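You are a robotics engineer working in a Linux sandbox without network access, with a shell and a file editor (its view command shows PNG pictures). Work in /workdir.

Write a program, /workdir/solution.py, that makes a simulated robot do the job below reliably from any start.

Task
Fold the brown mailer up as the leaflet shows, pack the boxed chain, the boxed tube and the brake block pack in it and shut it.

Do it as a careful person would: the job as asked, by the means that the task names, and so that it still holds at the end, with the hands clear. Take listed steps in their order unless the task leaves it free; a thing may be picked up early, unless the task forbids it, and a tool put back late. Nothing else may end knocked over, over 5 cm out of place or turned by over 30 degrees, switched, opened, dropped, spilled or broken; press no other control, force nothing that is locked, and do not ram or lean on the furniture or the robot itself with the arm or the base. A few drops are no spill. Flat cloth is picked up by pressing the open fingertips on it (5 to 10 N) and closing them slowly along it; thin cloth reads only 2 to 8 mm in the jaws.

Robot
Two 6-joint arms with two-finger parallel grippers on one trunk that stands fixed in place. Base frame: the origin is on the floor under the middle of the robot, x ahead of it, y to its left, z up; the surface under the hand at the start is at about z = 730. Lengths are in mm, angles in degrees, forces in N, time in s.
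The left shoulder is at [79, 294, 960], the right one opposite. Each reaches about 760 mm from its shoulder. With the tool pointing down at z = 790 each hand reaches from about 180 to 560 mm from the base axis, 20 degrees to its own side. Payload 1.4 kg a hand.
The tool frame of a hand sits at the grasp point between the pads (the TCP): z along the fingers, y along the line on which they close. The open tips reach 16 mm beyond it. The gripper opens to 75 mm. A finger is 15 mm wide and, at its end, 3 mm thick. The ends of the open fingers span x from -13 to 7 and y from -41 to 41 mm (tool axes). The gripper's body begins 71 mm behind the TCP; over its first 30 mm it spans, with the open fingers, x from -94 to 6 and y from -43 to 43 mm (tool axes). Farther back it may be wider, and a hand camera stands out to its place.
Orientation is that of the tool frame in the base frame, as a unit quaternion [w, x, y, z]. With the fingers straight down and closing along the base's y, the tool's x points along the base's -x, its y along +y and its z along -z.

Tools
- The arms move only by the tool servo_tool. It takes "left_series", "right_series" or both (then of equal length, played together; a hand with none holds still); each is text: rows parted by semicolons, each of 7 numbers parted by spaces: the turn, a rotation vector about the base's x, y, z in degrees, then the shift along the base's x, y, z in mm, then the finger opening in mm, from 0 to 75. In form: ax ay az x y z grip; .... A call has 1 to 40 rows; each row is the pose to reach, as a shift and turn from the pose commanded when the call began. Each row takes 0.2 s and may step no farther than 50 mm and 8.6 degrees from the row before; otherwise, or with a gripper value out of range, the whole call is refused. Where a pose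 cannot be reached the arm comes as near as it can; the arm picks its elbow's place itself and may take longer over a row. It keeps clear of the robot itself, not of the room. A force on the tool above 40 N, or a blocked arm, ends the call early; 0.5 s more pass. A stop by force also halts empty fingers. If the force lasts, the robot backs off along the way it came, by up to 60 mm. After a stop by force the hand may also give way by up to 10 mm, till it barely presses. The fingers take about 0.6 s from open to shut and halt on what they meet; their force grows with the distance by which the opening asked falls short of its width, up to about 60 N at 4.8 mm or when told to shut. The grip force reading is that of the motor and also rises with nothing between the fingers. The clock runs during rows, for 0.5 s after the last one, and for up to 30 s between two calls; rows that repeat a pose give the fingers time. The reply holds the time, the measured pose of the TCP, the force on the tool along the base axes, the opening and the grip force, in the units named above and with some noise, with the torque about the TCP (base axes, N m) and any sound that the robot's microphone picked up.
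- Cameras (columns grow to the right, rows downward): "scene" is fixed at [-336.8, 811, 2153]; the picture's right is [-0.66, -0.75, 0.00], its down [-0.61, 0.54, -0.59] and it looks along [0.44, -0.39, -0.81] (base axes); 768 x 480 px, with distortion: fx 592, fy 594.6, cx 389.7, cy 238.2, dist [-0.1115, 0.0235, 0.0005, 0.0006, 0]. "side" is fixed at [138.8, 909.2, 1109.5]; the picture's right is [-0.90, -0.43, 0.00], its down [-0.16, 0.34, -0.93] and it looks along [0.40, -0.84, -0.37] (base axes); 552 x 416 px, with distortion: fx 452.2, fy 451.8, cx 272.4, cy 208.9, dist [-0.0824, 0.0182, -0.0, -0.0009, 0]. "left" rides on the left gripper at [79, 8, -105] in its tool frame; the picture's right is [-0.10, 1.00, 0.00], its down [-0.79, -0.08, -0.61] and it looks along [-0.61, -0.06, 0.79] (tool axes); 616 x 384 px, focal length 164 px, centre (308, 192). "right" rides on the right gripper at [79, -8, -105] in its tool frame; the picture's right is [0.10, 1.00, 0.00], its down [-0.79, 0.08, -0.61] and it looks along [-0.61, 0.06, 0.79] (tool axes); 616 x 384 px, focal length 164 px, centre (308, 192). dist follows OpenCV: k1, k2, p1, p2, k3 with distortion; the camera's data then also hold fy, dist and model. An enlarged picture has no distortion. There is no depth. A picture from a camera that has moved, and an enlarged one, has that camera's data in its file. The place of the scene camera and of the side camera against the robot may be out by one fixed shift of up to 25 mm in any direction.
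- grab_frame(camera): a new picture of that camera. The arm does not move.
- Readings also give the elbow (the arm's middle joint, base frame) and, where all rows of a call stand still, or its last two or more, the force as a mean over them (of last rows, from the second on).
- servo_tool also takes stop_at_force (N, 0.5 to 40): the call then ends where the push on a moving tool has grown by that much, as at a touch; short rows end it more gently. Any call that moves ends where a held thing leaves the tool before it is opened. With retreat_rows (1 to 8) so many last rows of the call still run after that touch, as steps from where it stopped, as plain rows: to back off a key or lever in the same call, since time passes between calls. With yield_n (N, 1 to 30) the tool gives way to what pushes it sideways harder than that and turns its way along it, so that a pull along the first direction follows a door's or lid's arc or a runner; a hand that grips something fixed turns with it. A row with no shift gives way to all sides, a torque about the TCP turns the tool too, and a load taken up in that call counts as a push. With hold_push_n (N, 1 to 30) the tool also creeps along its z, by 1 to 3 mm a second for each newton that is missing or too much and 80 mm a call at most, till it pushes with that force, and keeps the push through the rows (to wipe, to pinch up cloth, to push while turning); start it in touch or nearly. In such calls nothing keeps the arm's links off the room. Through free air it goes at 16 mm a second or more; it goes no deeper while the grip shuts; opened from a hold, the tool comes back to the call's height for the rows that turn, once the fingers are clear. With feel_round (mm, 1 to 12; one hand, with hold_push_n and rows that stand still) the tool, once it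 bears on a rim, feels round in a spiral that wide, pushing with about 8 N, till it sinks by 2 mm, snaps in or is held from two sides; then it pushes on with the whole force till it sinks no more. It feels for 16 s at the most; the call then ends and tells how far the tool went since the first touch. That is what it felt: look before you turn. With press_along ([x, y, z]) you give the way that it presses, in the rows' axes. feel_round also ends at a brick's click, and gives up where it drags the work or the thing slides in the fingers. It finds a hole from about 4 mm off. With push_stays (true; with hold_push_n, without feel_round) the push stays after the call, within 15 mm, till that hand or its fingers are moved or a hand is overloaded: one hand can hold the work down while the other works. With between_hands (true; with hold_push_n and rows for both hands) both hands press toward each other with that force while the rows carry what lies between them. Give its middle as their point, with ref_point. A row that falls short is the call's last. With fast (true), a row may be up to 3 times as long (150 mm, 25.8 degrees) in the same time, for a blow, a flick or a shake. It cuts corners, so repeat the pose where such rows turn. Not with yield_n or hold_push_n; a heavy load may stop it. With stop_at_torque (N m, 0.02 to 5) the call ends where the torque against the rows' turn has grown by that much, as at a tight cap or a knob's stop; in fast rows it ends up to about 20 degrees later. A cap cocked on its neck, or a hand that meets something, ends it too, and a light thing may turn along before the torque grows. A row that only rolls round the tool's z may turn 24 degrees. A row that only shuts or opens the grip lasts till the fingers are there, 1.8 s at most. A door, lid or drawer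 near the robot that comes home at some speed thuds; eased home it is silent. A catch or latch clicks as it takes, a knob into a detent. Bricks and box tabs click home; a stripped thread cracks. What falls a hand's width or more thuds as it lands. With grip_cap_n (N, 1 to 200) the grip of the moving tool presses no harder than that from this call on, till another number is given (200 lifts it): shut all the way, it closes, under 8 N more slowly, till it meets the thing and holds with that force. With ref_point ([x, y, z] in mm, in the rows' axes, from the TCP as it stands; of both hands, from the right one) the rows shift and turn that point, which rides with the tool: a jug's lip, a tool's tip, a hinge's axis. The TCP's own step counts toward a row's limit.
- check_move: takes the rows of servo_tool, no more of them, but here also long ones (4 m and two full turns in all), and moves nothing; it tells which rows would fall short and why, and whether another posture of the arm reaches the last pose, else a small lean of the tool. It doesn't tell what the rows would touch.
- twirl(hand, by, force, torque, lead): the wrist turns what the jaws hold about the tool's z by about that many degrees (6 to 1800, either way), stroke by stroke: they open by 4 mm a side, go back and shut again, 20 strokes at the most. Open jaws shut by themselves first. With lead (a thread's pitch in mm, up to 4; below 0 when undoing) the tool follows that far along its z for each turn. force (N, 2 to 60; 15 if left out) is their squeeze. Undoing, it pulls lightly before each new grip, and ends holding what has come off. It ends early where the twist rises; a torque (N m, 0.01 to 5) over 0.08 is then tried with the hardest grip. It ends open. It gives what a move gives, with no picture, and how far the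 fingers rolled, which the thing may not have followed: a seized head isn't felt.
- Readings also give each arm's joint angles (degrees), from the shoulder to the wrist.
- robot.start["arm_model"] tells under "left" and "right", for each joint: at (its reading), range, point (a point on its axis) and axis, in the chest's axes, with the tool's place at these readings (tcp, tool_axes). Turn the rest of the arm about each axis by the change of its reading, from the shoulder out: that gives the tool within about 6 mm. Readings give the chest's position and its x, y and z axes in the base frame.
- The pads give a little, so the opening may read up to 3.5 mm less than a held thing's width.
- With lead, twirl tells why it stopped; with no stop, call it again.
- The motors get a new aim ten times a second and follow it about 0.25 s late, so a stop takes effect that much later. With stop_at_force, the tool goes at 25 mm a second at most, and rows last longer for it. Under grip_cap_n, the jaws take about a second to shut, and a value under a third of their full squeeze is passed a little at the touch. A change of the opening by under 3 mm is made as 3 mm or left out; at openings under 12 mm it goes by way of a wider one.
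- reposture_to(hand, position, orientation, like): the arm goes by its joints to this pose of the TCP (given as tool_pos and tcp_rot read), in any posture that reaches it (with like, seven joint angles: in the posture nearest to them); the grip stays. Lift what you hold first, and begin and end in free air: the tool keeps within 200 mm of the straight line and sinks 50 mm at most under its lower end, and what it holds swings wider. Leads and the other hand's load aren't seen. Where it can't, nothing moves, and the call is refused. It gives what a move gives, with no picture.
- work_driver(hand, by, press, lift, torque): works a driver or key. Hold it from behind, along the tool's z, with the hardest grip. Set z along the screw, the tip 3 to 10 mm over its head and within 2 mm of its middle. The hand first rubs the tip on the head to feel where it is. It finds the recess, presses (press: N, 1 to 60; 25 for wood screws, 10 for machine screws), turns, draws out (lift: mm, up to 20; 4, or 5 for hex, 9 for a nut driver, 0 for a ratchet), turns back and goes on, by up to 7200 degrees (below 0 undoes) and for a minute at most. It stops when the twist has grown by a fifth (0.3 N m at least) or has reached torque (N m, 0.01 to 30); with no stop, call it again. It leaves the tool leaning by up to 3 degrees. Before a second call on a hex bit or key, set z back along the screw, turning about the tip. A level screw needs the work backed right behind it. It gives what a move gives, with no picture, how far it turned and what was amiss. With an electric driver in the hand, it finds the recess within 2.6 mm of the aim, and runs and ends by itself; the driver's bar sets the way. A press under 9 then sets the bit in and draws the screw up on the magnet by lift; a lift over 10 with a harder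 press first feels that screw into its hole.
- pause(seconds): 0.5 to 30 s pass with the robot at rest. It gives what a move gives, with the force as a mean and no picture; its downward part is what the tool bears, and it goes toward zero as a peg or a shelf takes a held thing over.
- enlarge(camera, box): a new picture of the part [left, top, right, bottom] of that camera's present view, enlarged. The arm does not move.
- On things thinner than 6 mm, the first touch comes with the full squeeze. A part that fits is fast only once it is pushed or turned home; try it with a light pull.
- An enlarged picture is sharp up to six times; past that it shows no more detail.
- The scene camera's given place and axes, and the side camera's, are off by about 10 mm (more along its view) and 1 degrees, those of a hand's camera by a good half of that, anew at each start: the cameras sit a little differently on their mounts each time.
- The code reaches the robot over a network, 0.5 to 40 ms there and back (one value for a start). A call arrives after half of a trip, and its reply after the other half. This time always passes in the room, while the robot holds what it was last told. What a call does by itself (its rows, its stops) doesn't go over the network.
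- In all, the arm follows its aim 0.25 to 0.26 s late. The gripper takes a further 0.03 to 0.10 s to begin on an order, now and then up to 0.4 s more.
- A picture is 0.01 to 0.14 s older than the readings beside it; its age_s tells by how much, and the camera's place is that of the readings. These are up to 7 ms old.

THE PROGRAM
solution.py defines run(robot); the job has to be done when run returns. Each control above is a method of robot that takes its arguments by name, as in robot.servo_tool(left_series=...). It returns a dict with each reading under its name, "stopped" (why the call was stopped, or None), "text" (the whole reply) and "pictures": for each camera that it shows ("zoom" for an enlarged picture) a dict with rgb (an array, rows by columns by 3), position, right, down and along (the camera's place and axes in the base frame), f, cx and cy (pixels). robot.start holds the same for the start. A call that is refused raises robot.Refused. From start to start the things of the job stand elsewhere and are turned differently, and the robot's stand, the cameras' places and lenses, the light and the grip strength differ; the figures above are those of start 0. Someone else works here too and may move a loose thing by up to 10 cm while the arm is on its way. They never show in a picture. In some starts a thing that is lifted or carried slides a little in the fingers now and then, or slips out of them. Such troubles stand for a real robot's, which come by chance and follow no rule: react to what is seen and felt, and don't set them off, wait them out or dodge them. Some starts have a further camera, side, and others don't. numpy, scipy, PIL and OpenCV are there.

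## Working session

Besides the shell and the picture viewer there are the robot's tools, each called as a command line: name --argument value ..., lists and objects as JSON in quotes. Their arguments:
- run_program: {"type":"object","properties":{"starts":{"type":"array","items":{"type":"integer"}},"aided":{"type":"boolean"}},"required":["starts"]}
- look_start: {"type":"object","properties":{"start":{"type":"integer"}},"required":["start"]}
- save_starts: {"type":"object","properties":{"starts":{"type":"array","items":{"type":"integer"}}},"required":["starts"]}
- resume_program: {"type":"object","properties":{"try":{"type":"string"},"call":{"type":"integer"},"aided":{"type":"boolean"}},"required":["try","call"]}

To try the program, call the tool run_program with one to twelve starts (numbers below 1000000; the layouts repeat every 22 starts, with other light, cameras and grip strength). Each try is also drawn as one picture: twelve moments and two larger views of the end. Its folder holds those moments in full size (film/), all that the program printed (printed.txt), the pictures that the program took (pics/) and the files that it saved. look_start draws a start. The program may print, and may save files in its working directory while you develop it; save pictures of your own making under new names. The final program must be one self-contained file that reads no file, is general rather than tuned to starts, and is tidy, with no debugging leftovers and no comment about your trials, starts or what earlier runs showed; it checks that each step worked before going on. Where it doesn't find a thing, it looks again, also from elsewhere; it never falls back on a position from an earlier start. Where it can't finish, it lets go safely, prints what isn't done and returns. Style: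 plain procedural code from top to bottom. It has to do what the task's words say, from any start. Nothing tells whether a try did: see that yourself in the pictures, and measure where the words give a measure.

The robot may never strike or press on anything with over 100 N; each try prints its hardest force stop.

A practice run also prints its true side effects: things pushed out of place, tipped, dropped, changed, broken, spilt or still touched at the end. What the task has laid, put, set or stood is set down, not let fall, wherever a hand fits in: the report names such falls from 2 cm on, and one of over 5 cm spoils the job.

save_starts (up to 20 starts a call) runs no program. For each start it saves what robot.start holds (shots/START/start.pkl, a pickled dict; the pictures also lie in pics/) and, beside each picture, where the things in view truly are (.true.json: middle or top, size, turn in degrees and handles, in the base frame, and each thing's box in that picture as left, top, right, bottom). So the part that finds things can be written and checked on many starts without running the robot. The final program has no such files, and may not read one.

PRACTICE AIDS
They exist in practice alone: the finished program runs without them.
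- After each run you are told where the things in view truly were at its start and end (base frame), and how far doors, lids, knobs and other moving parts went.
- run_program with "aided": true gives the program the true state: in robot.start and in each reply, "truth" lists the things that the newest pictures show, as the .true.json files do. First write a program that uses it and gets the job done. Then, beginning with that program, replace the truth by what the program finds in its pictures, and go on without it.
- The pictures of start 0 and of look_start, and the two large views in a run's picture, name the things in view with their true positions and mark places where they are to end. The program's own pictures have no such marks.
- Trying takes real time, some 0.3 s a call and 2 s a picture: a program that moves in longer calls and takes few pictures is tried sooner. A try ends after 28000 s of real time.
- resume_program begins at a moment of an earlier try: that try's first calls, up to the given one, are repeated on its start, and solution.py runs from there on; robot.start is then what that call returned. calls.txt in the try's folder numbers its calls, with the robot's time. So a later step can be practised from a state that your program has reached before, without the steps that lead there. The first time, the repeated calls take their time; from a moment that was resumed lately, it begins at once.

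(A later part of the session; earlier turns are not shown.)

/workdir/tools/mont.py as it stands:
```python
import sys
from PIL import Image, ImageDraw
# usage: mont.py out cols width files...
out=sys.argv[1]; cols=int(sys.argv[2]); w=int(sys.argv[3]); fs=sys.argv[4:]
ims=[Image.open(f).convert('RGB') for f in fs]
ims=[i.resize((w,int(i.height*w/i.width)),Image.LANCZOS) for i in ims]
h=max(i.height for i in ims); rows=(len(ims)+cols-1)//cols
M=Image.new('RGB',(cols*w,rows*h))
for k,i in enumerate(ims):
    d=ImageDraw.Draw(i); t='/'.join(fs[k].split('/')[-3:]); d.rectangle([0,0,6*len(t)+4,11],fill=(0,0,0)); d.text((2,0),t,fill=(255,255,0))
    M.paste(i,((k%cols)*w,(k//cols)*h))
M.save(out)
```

```bash
cd /workdir; for s in $(seq 189 198); do echo "== $s"; cat runs/135_start$s/printed.txt; done; files=""; for s in $(seq 189 198); do f=$(ls runs/135_start$s/pics/*.png | sort | tail -1); files="$files $f"; done; python3 tools/mont.py /tmp/end135.png 3 520 $files; ls runs/135_start198/pics/*.png | xargs -n1 basename | tr '\n' ' '; echo; sed -n '/^def seat_tabs/,/^def join_walls/p' solution.py; sed -n '/^def join_walls/,/^# ---/p' solution.py
```

```text
== 189
== 190
== 191
== 192
setback: the back wall has sprung back
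== 193
== 194
== 195
== 196
== 197
== 198
000_left.png 000_right.png 000_scene.png 000_side.png 003_zoom.png 006_zoom.png 009_zoom.png 011_zoom.png 012_zoom.png 015_zoom.png 017_zoom.png 020_zoom.png 022_zoom.png 025_zoom.png 027_zoom.png 029_zoom.png 033_zoom.png 036_zoom.png 037_zoom.png 039_zoom.png 042_zoom.png 044_zoom.png 047_zoom.png 049_zoom.png 051_zoom.png 054_zoom.png 058_zoom.png 074_zoom.png 090_zoom.png 110_zoom.png 123_zoom.png 142_zoom.png 156_zoom.png 170_zoom.png 184_zoom.png 197_zoom.png 215_zoom.png 224_zoom.png 241_zoom.png 251_zoom.png 263_zoom.png 267_zoom.png 269_zoom.png 272_zoom.png 280_zoom.png 290_zoom.png 302_zoom.png 325_zoom.png 342_zoom.png 354_zoom.png 358_zoom.png 360_zoom.png 362_zoom.png 364_zoom.png 366_zoom.png 368_zoom.png 370_zoom.png 378_zoom.png 385_zoom.png 388_zoom.png 396_zoom.png 403_zoom.png 405_zoom.png 414_zoom.png 421_zoom.png 424_zoom.png 436_zoom.png 451_zoom.png 463_zoom.png 477_zoom.png 489_zoom.png 503_zoom.png 515_zoom.png 529_zoom.png 543_zoom.png 555_zoom.png 570_zoom.png 578_zoom.png 586_zoom.png 601_zoom.png 
def seat_tabs(side, v, squeeze):
    """Squeeze the double wall and drag it down; where the tabs jam on the base, take it lower."""
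    for z in (36, 20, 14):
        place(side, [over(SIGN[side] * 95, v, z, TILT[side])])
        move(side, [], grip=0, grip_cap_n=squeeze, rest=1)
        shut = S[side]["width"] < 11
        if shut or z < 20:
            with contextlib.suppress(RuntimeError):
                move(side, [over(SIGN[side] * 95, v, max(z - 22, 0), TILT[side])], speed=20, rest=1)
        move(side, [], grip=26, grip_cap_n=200, rest=1)
        if shut:
            return


def clamp_anew():
    """Draw both left ears down again: one that has crept out of the fingers holds the right side up by its twin."""
    leave_ears()
    for wall in ("front wall", "back wall"):
        expect(wall, 83, 3)
    for part, angle in zip(SIDE, (90, 70, 100)):
        expect(RIGHT + part, angle, 4)
    insist(lambda: clamp_ears(7, 1, 9), lambda: back_off(LEFT))


def roll_side(side):
    """Wrap a side over the ears and work its tabs into their slots."""
    clicks = S["clicks"]
    insist(lambda: wrap_side(side), lambda: find_side(side))
    insist(lambda: move(side, [], grip=26, rest=1))
    for i, (v, squeeze) in enumerate(2 * [(-10, 10), (-10, 14), (-22, 18), (2, 14), (-10, 20), (-10, 8), (-16, 20)]):
        if S["clicks"] >= clicks + (2 if i < 7 else 1):
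            break
        if side == RIGHT and i in (4, 9) and S["clicks"] == clicks:
            clamp_anew()
        went_well(side, lambda: seat_tabs(side, v, squeeze))
    need(S["clicks"] > clicks, f"the {side} tabs do not click in")
    for part, angle in zip(SIDE, (90, 81, 98)):
        expect(side + part, angle, 1)
    for part in (" front ear", " back ear"):
        expect(side + part, 90, 0)


def hold_right_side():
    wall = over(95, 2, 9, 26)
    place(RIGHT, [wall], grip=26)
    move(RIGHT, [], grip=5, rest=1)
    holds(RIGHT)
    move(RIGHT, [pushing(RIGHT, wall, -12 * UP)], rest=2)


def join_walls():
def join_walls():
    roll_side(RIGHT)
    insist(hold_right_side, lambda: release(RIGHT, 26, 20))
    leave_ears()
    expect("left outer wall", None, 4)
    glance(LEFT, over(-80, -30, 125, 22), 40)
    roll_side(LEFT)
    release(LEFT, 30, 80)
    release(RIGHT, 30, 80)
    park(RIGHT)
    for name, angle in (("back wall", 89), ("front wall", 87), ("lid", 0)):
        expect(name, angle, 3)
    look(LEFT, FROM_FRONT)


# ---------------------------------------------------------------- packing with the right hand
```

View /tmp/end135.png

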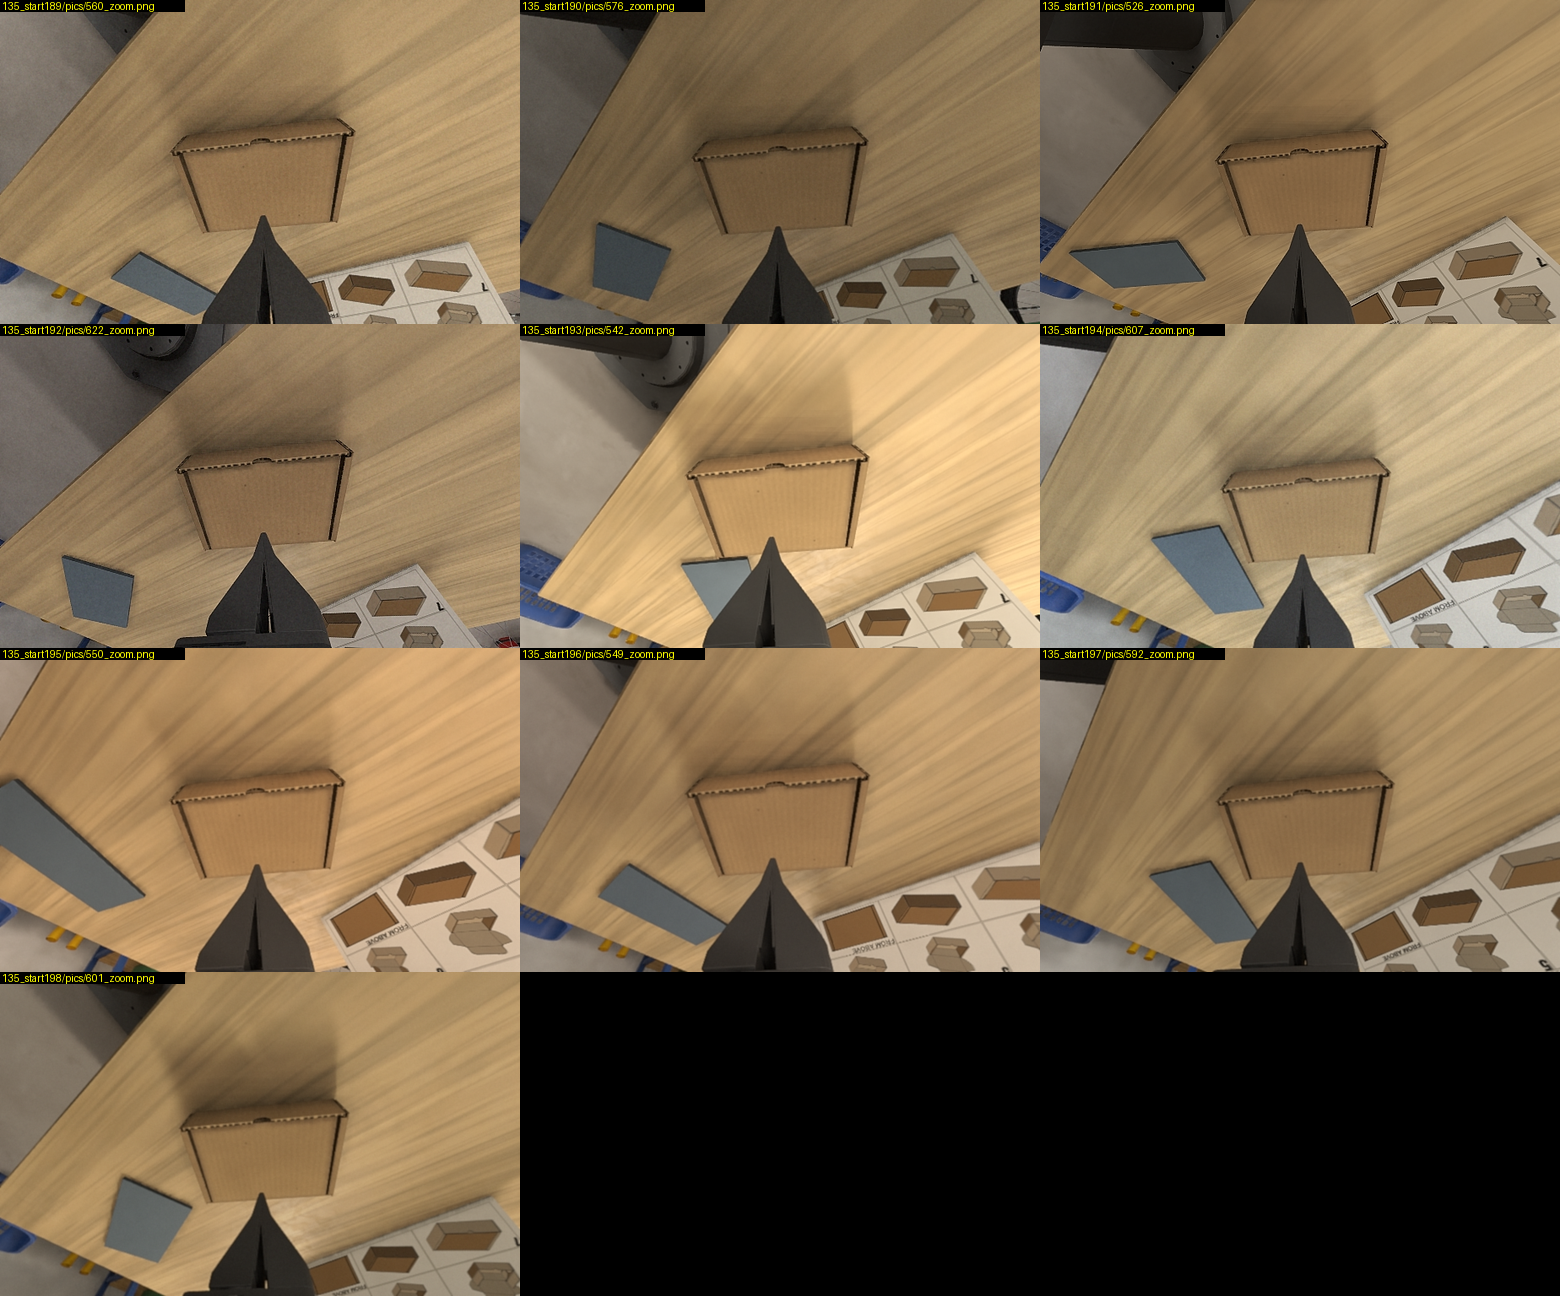

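```bash
cd /workdir && ls runs/135_start197/pics/*.png | xargs -n1 basename | tail -32 | tr '\n' ' '; p=runs/135_start198/pics; q=$(ls runs/135_start197/pics/*.png | sort | tail -14 | head -1); python3 tools/mont.py /tmp/in198.png 2 800 $p/354_zoom.png $p/424_zoom.png $p/385_zoom.png $p/451_zoom.png $p/601_zoom.png $q
```

```text
331_zoom.png 339_zoom.png 349_zoom.png 360_zoom.png 378_zoom.png 399_zoom.png 412_zoom.png 415_zoom.png 417_zoom.png 419_zoom.png 421_zoom.png 423_zoom.png 425_zoom.png 427_zoom.png 435_zoom.png 443_zoom.png 445_zoom.png 453_zoom.png 460_zoom.png 462_zoom.png 471_zoom.png 478_zoom.png 481_zoom.png 493_zoom.png 507_zoom.png 521_zoom.png 533_zoom.png 547_zoom.png 562_zoom.png 570_zoom.png 578_zoom.png 592_zoom.png 
```

View /tmp/in198.png

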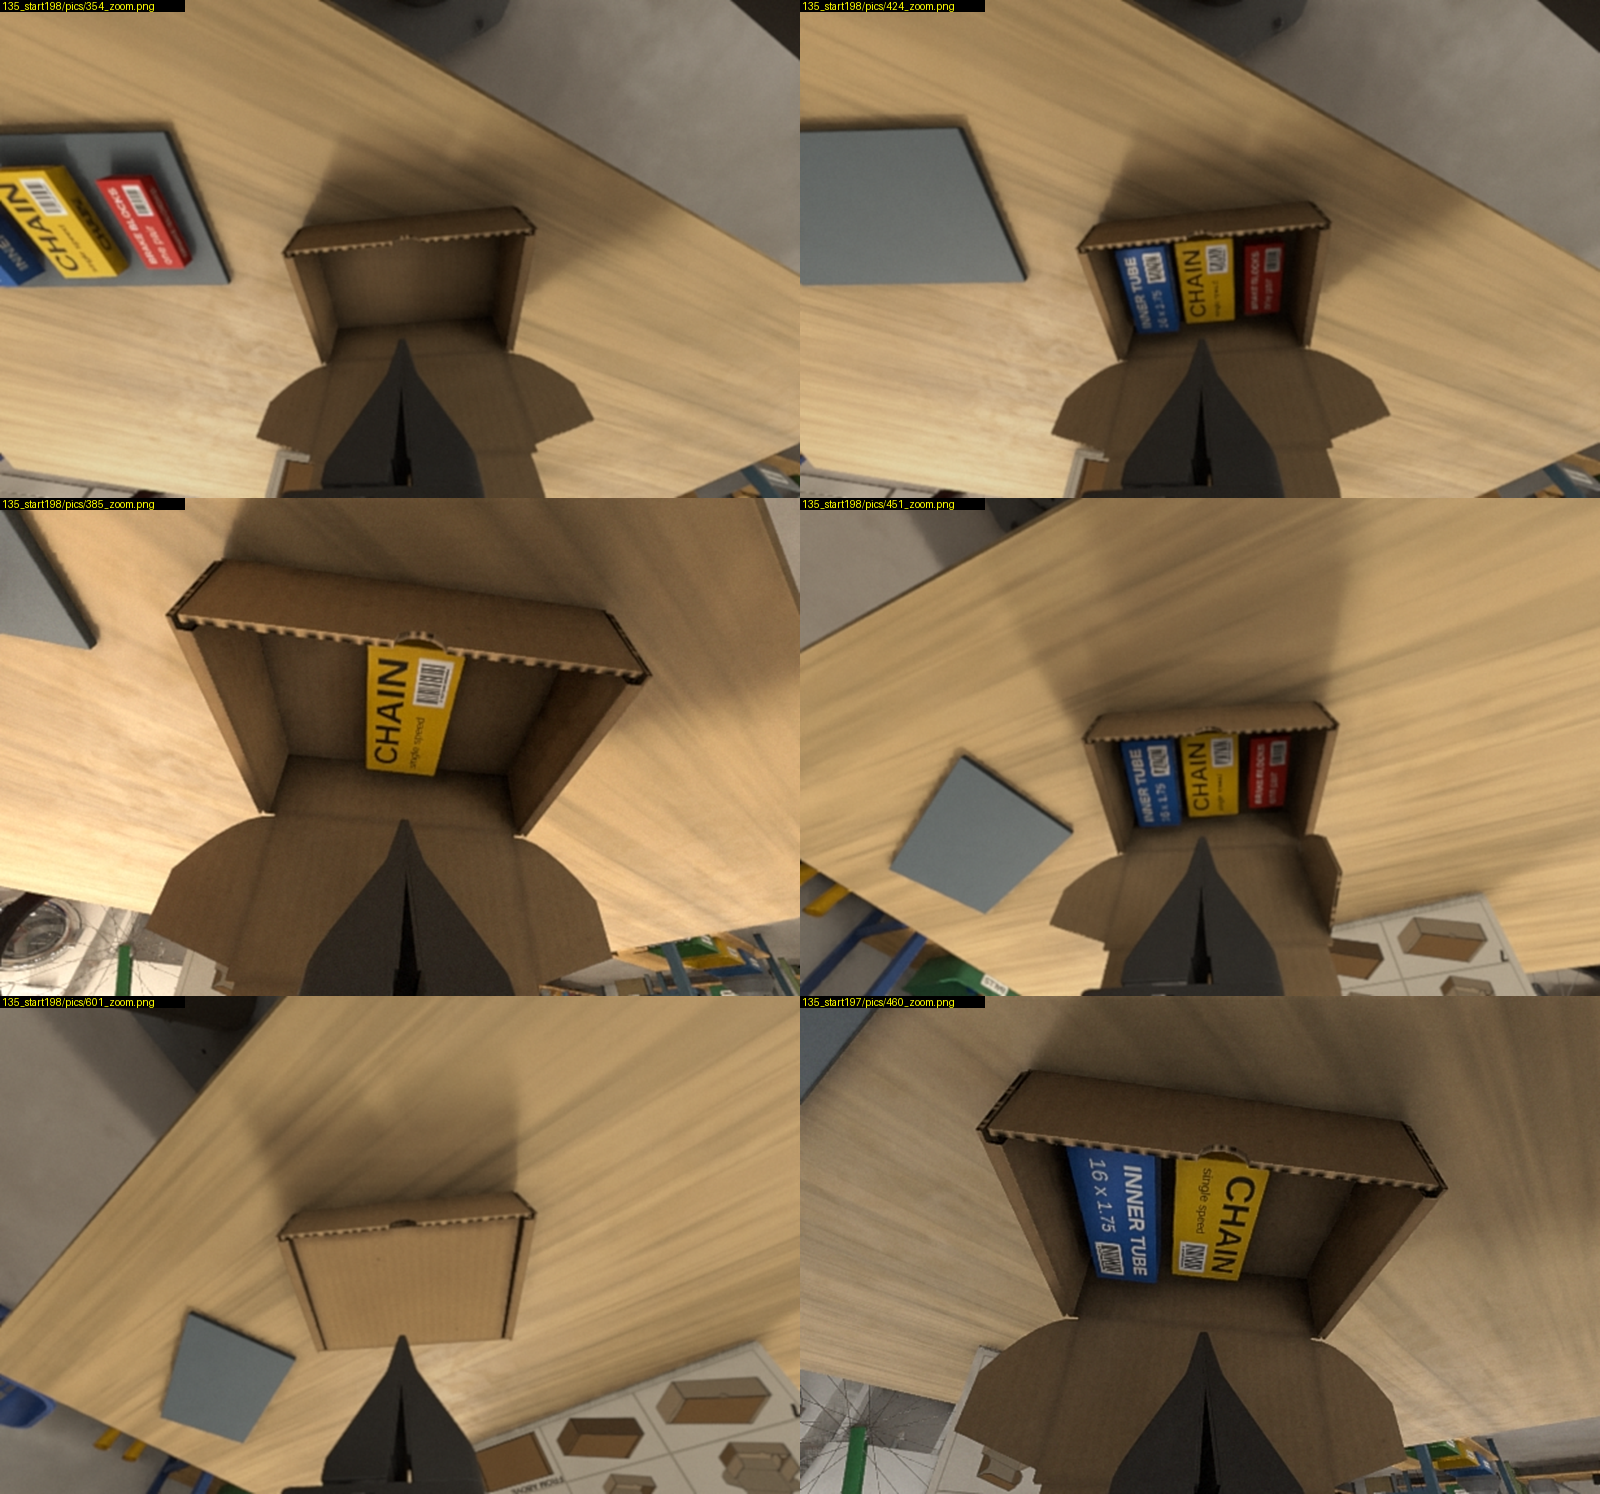

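```bash
cd /workdir && cmp solution.py runs/135_start198/solution.py && cmp solution.py runs/134_start177/solution.py && echo "solution.py is the tested file"
```

```text
solution.py is the tested file
```

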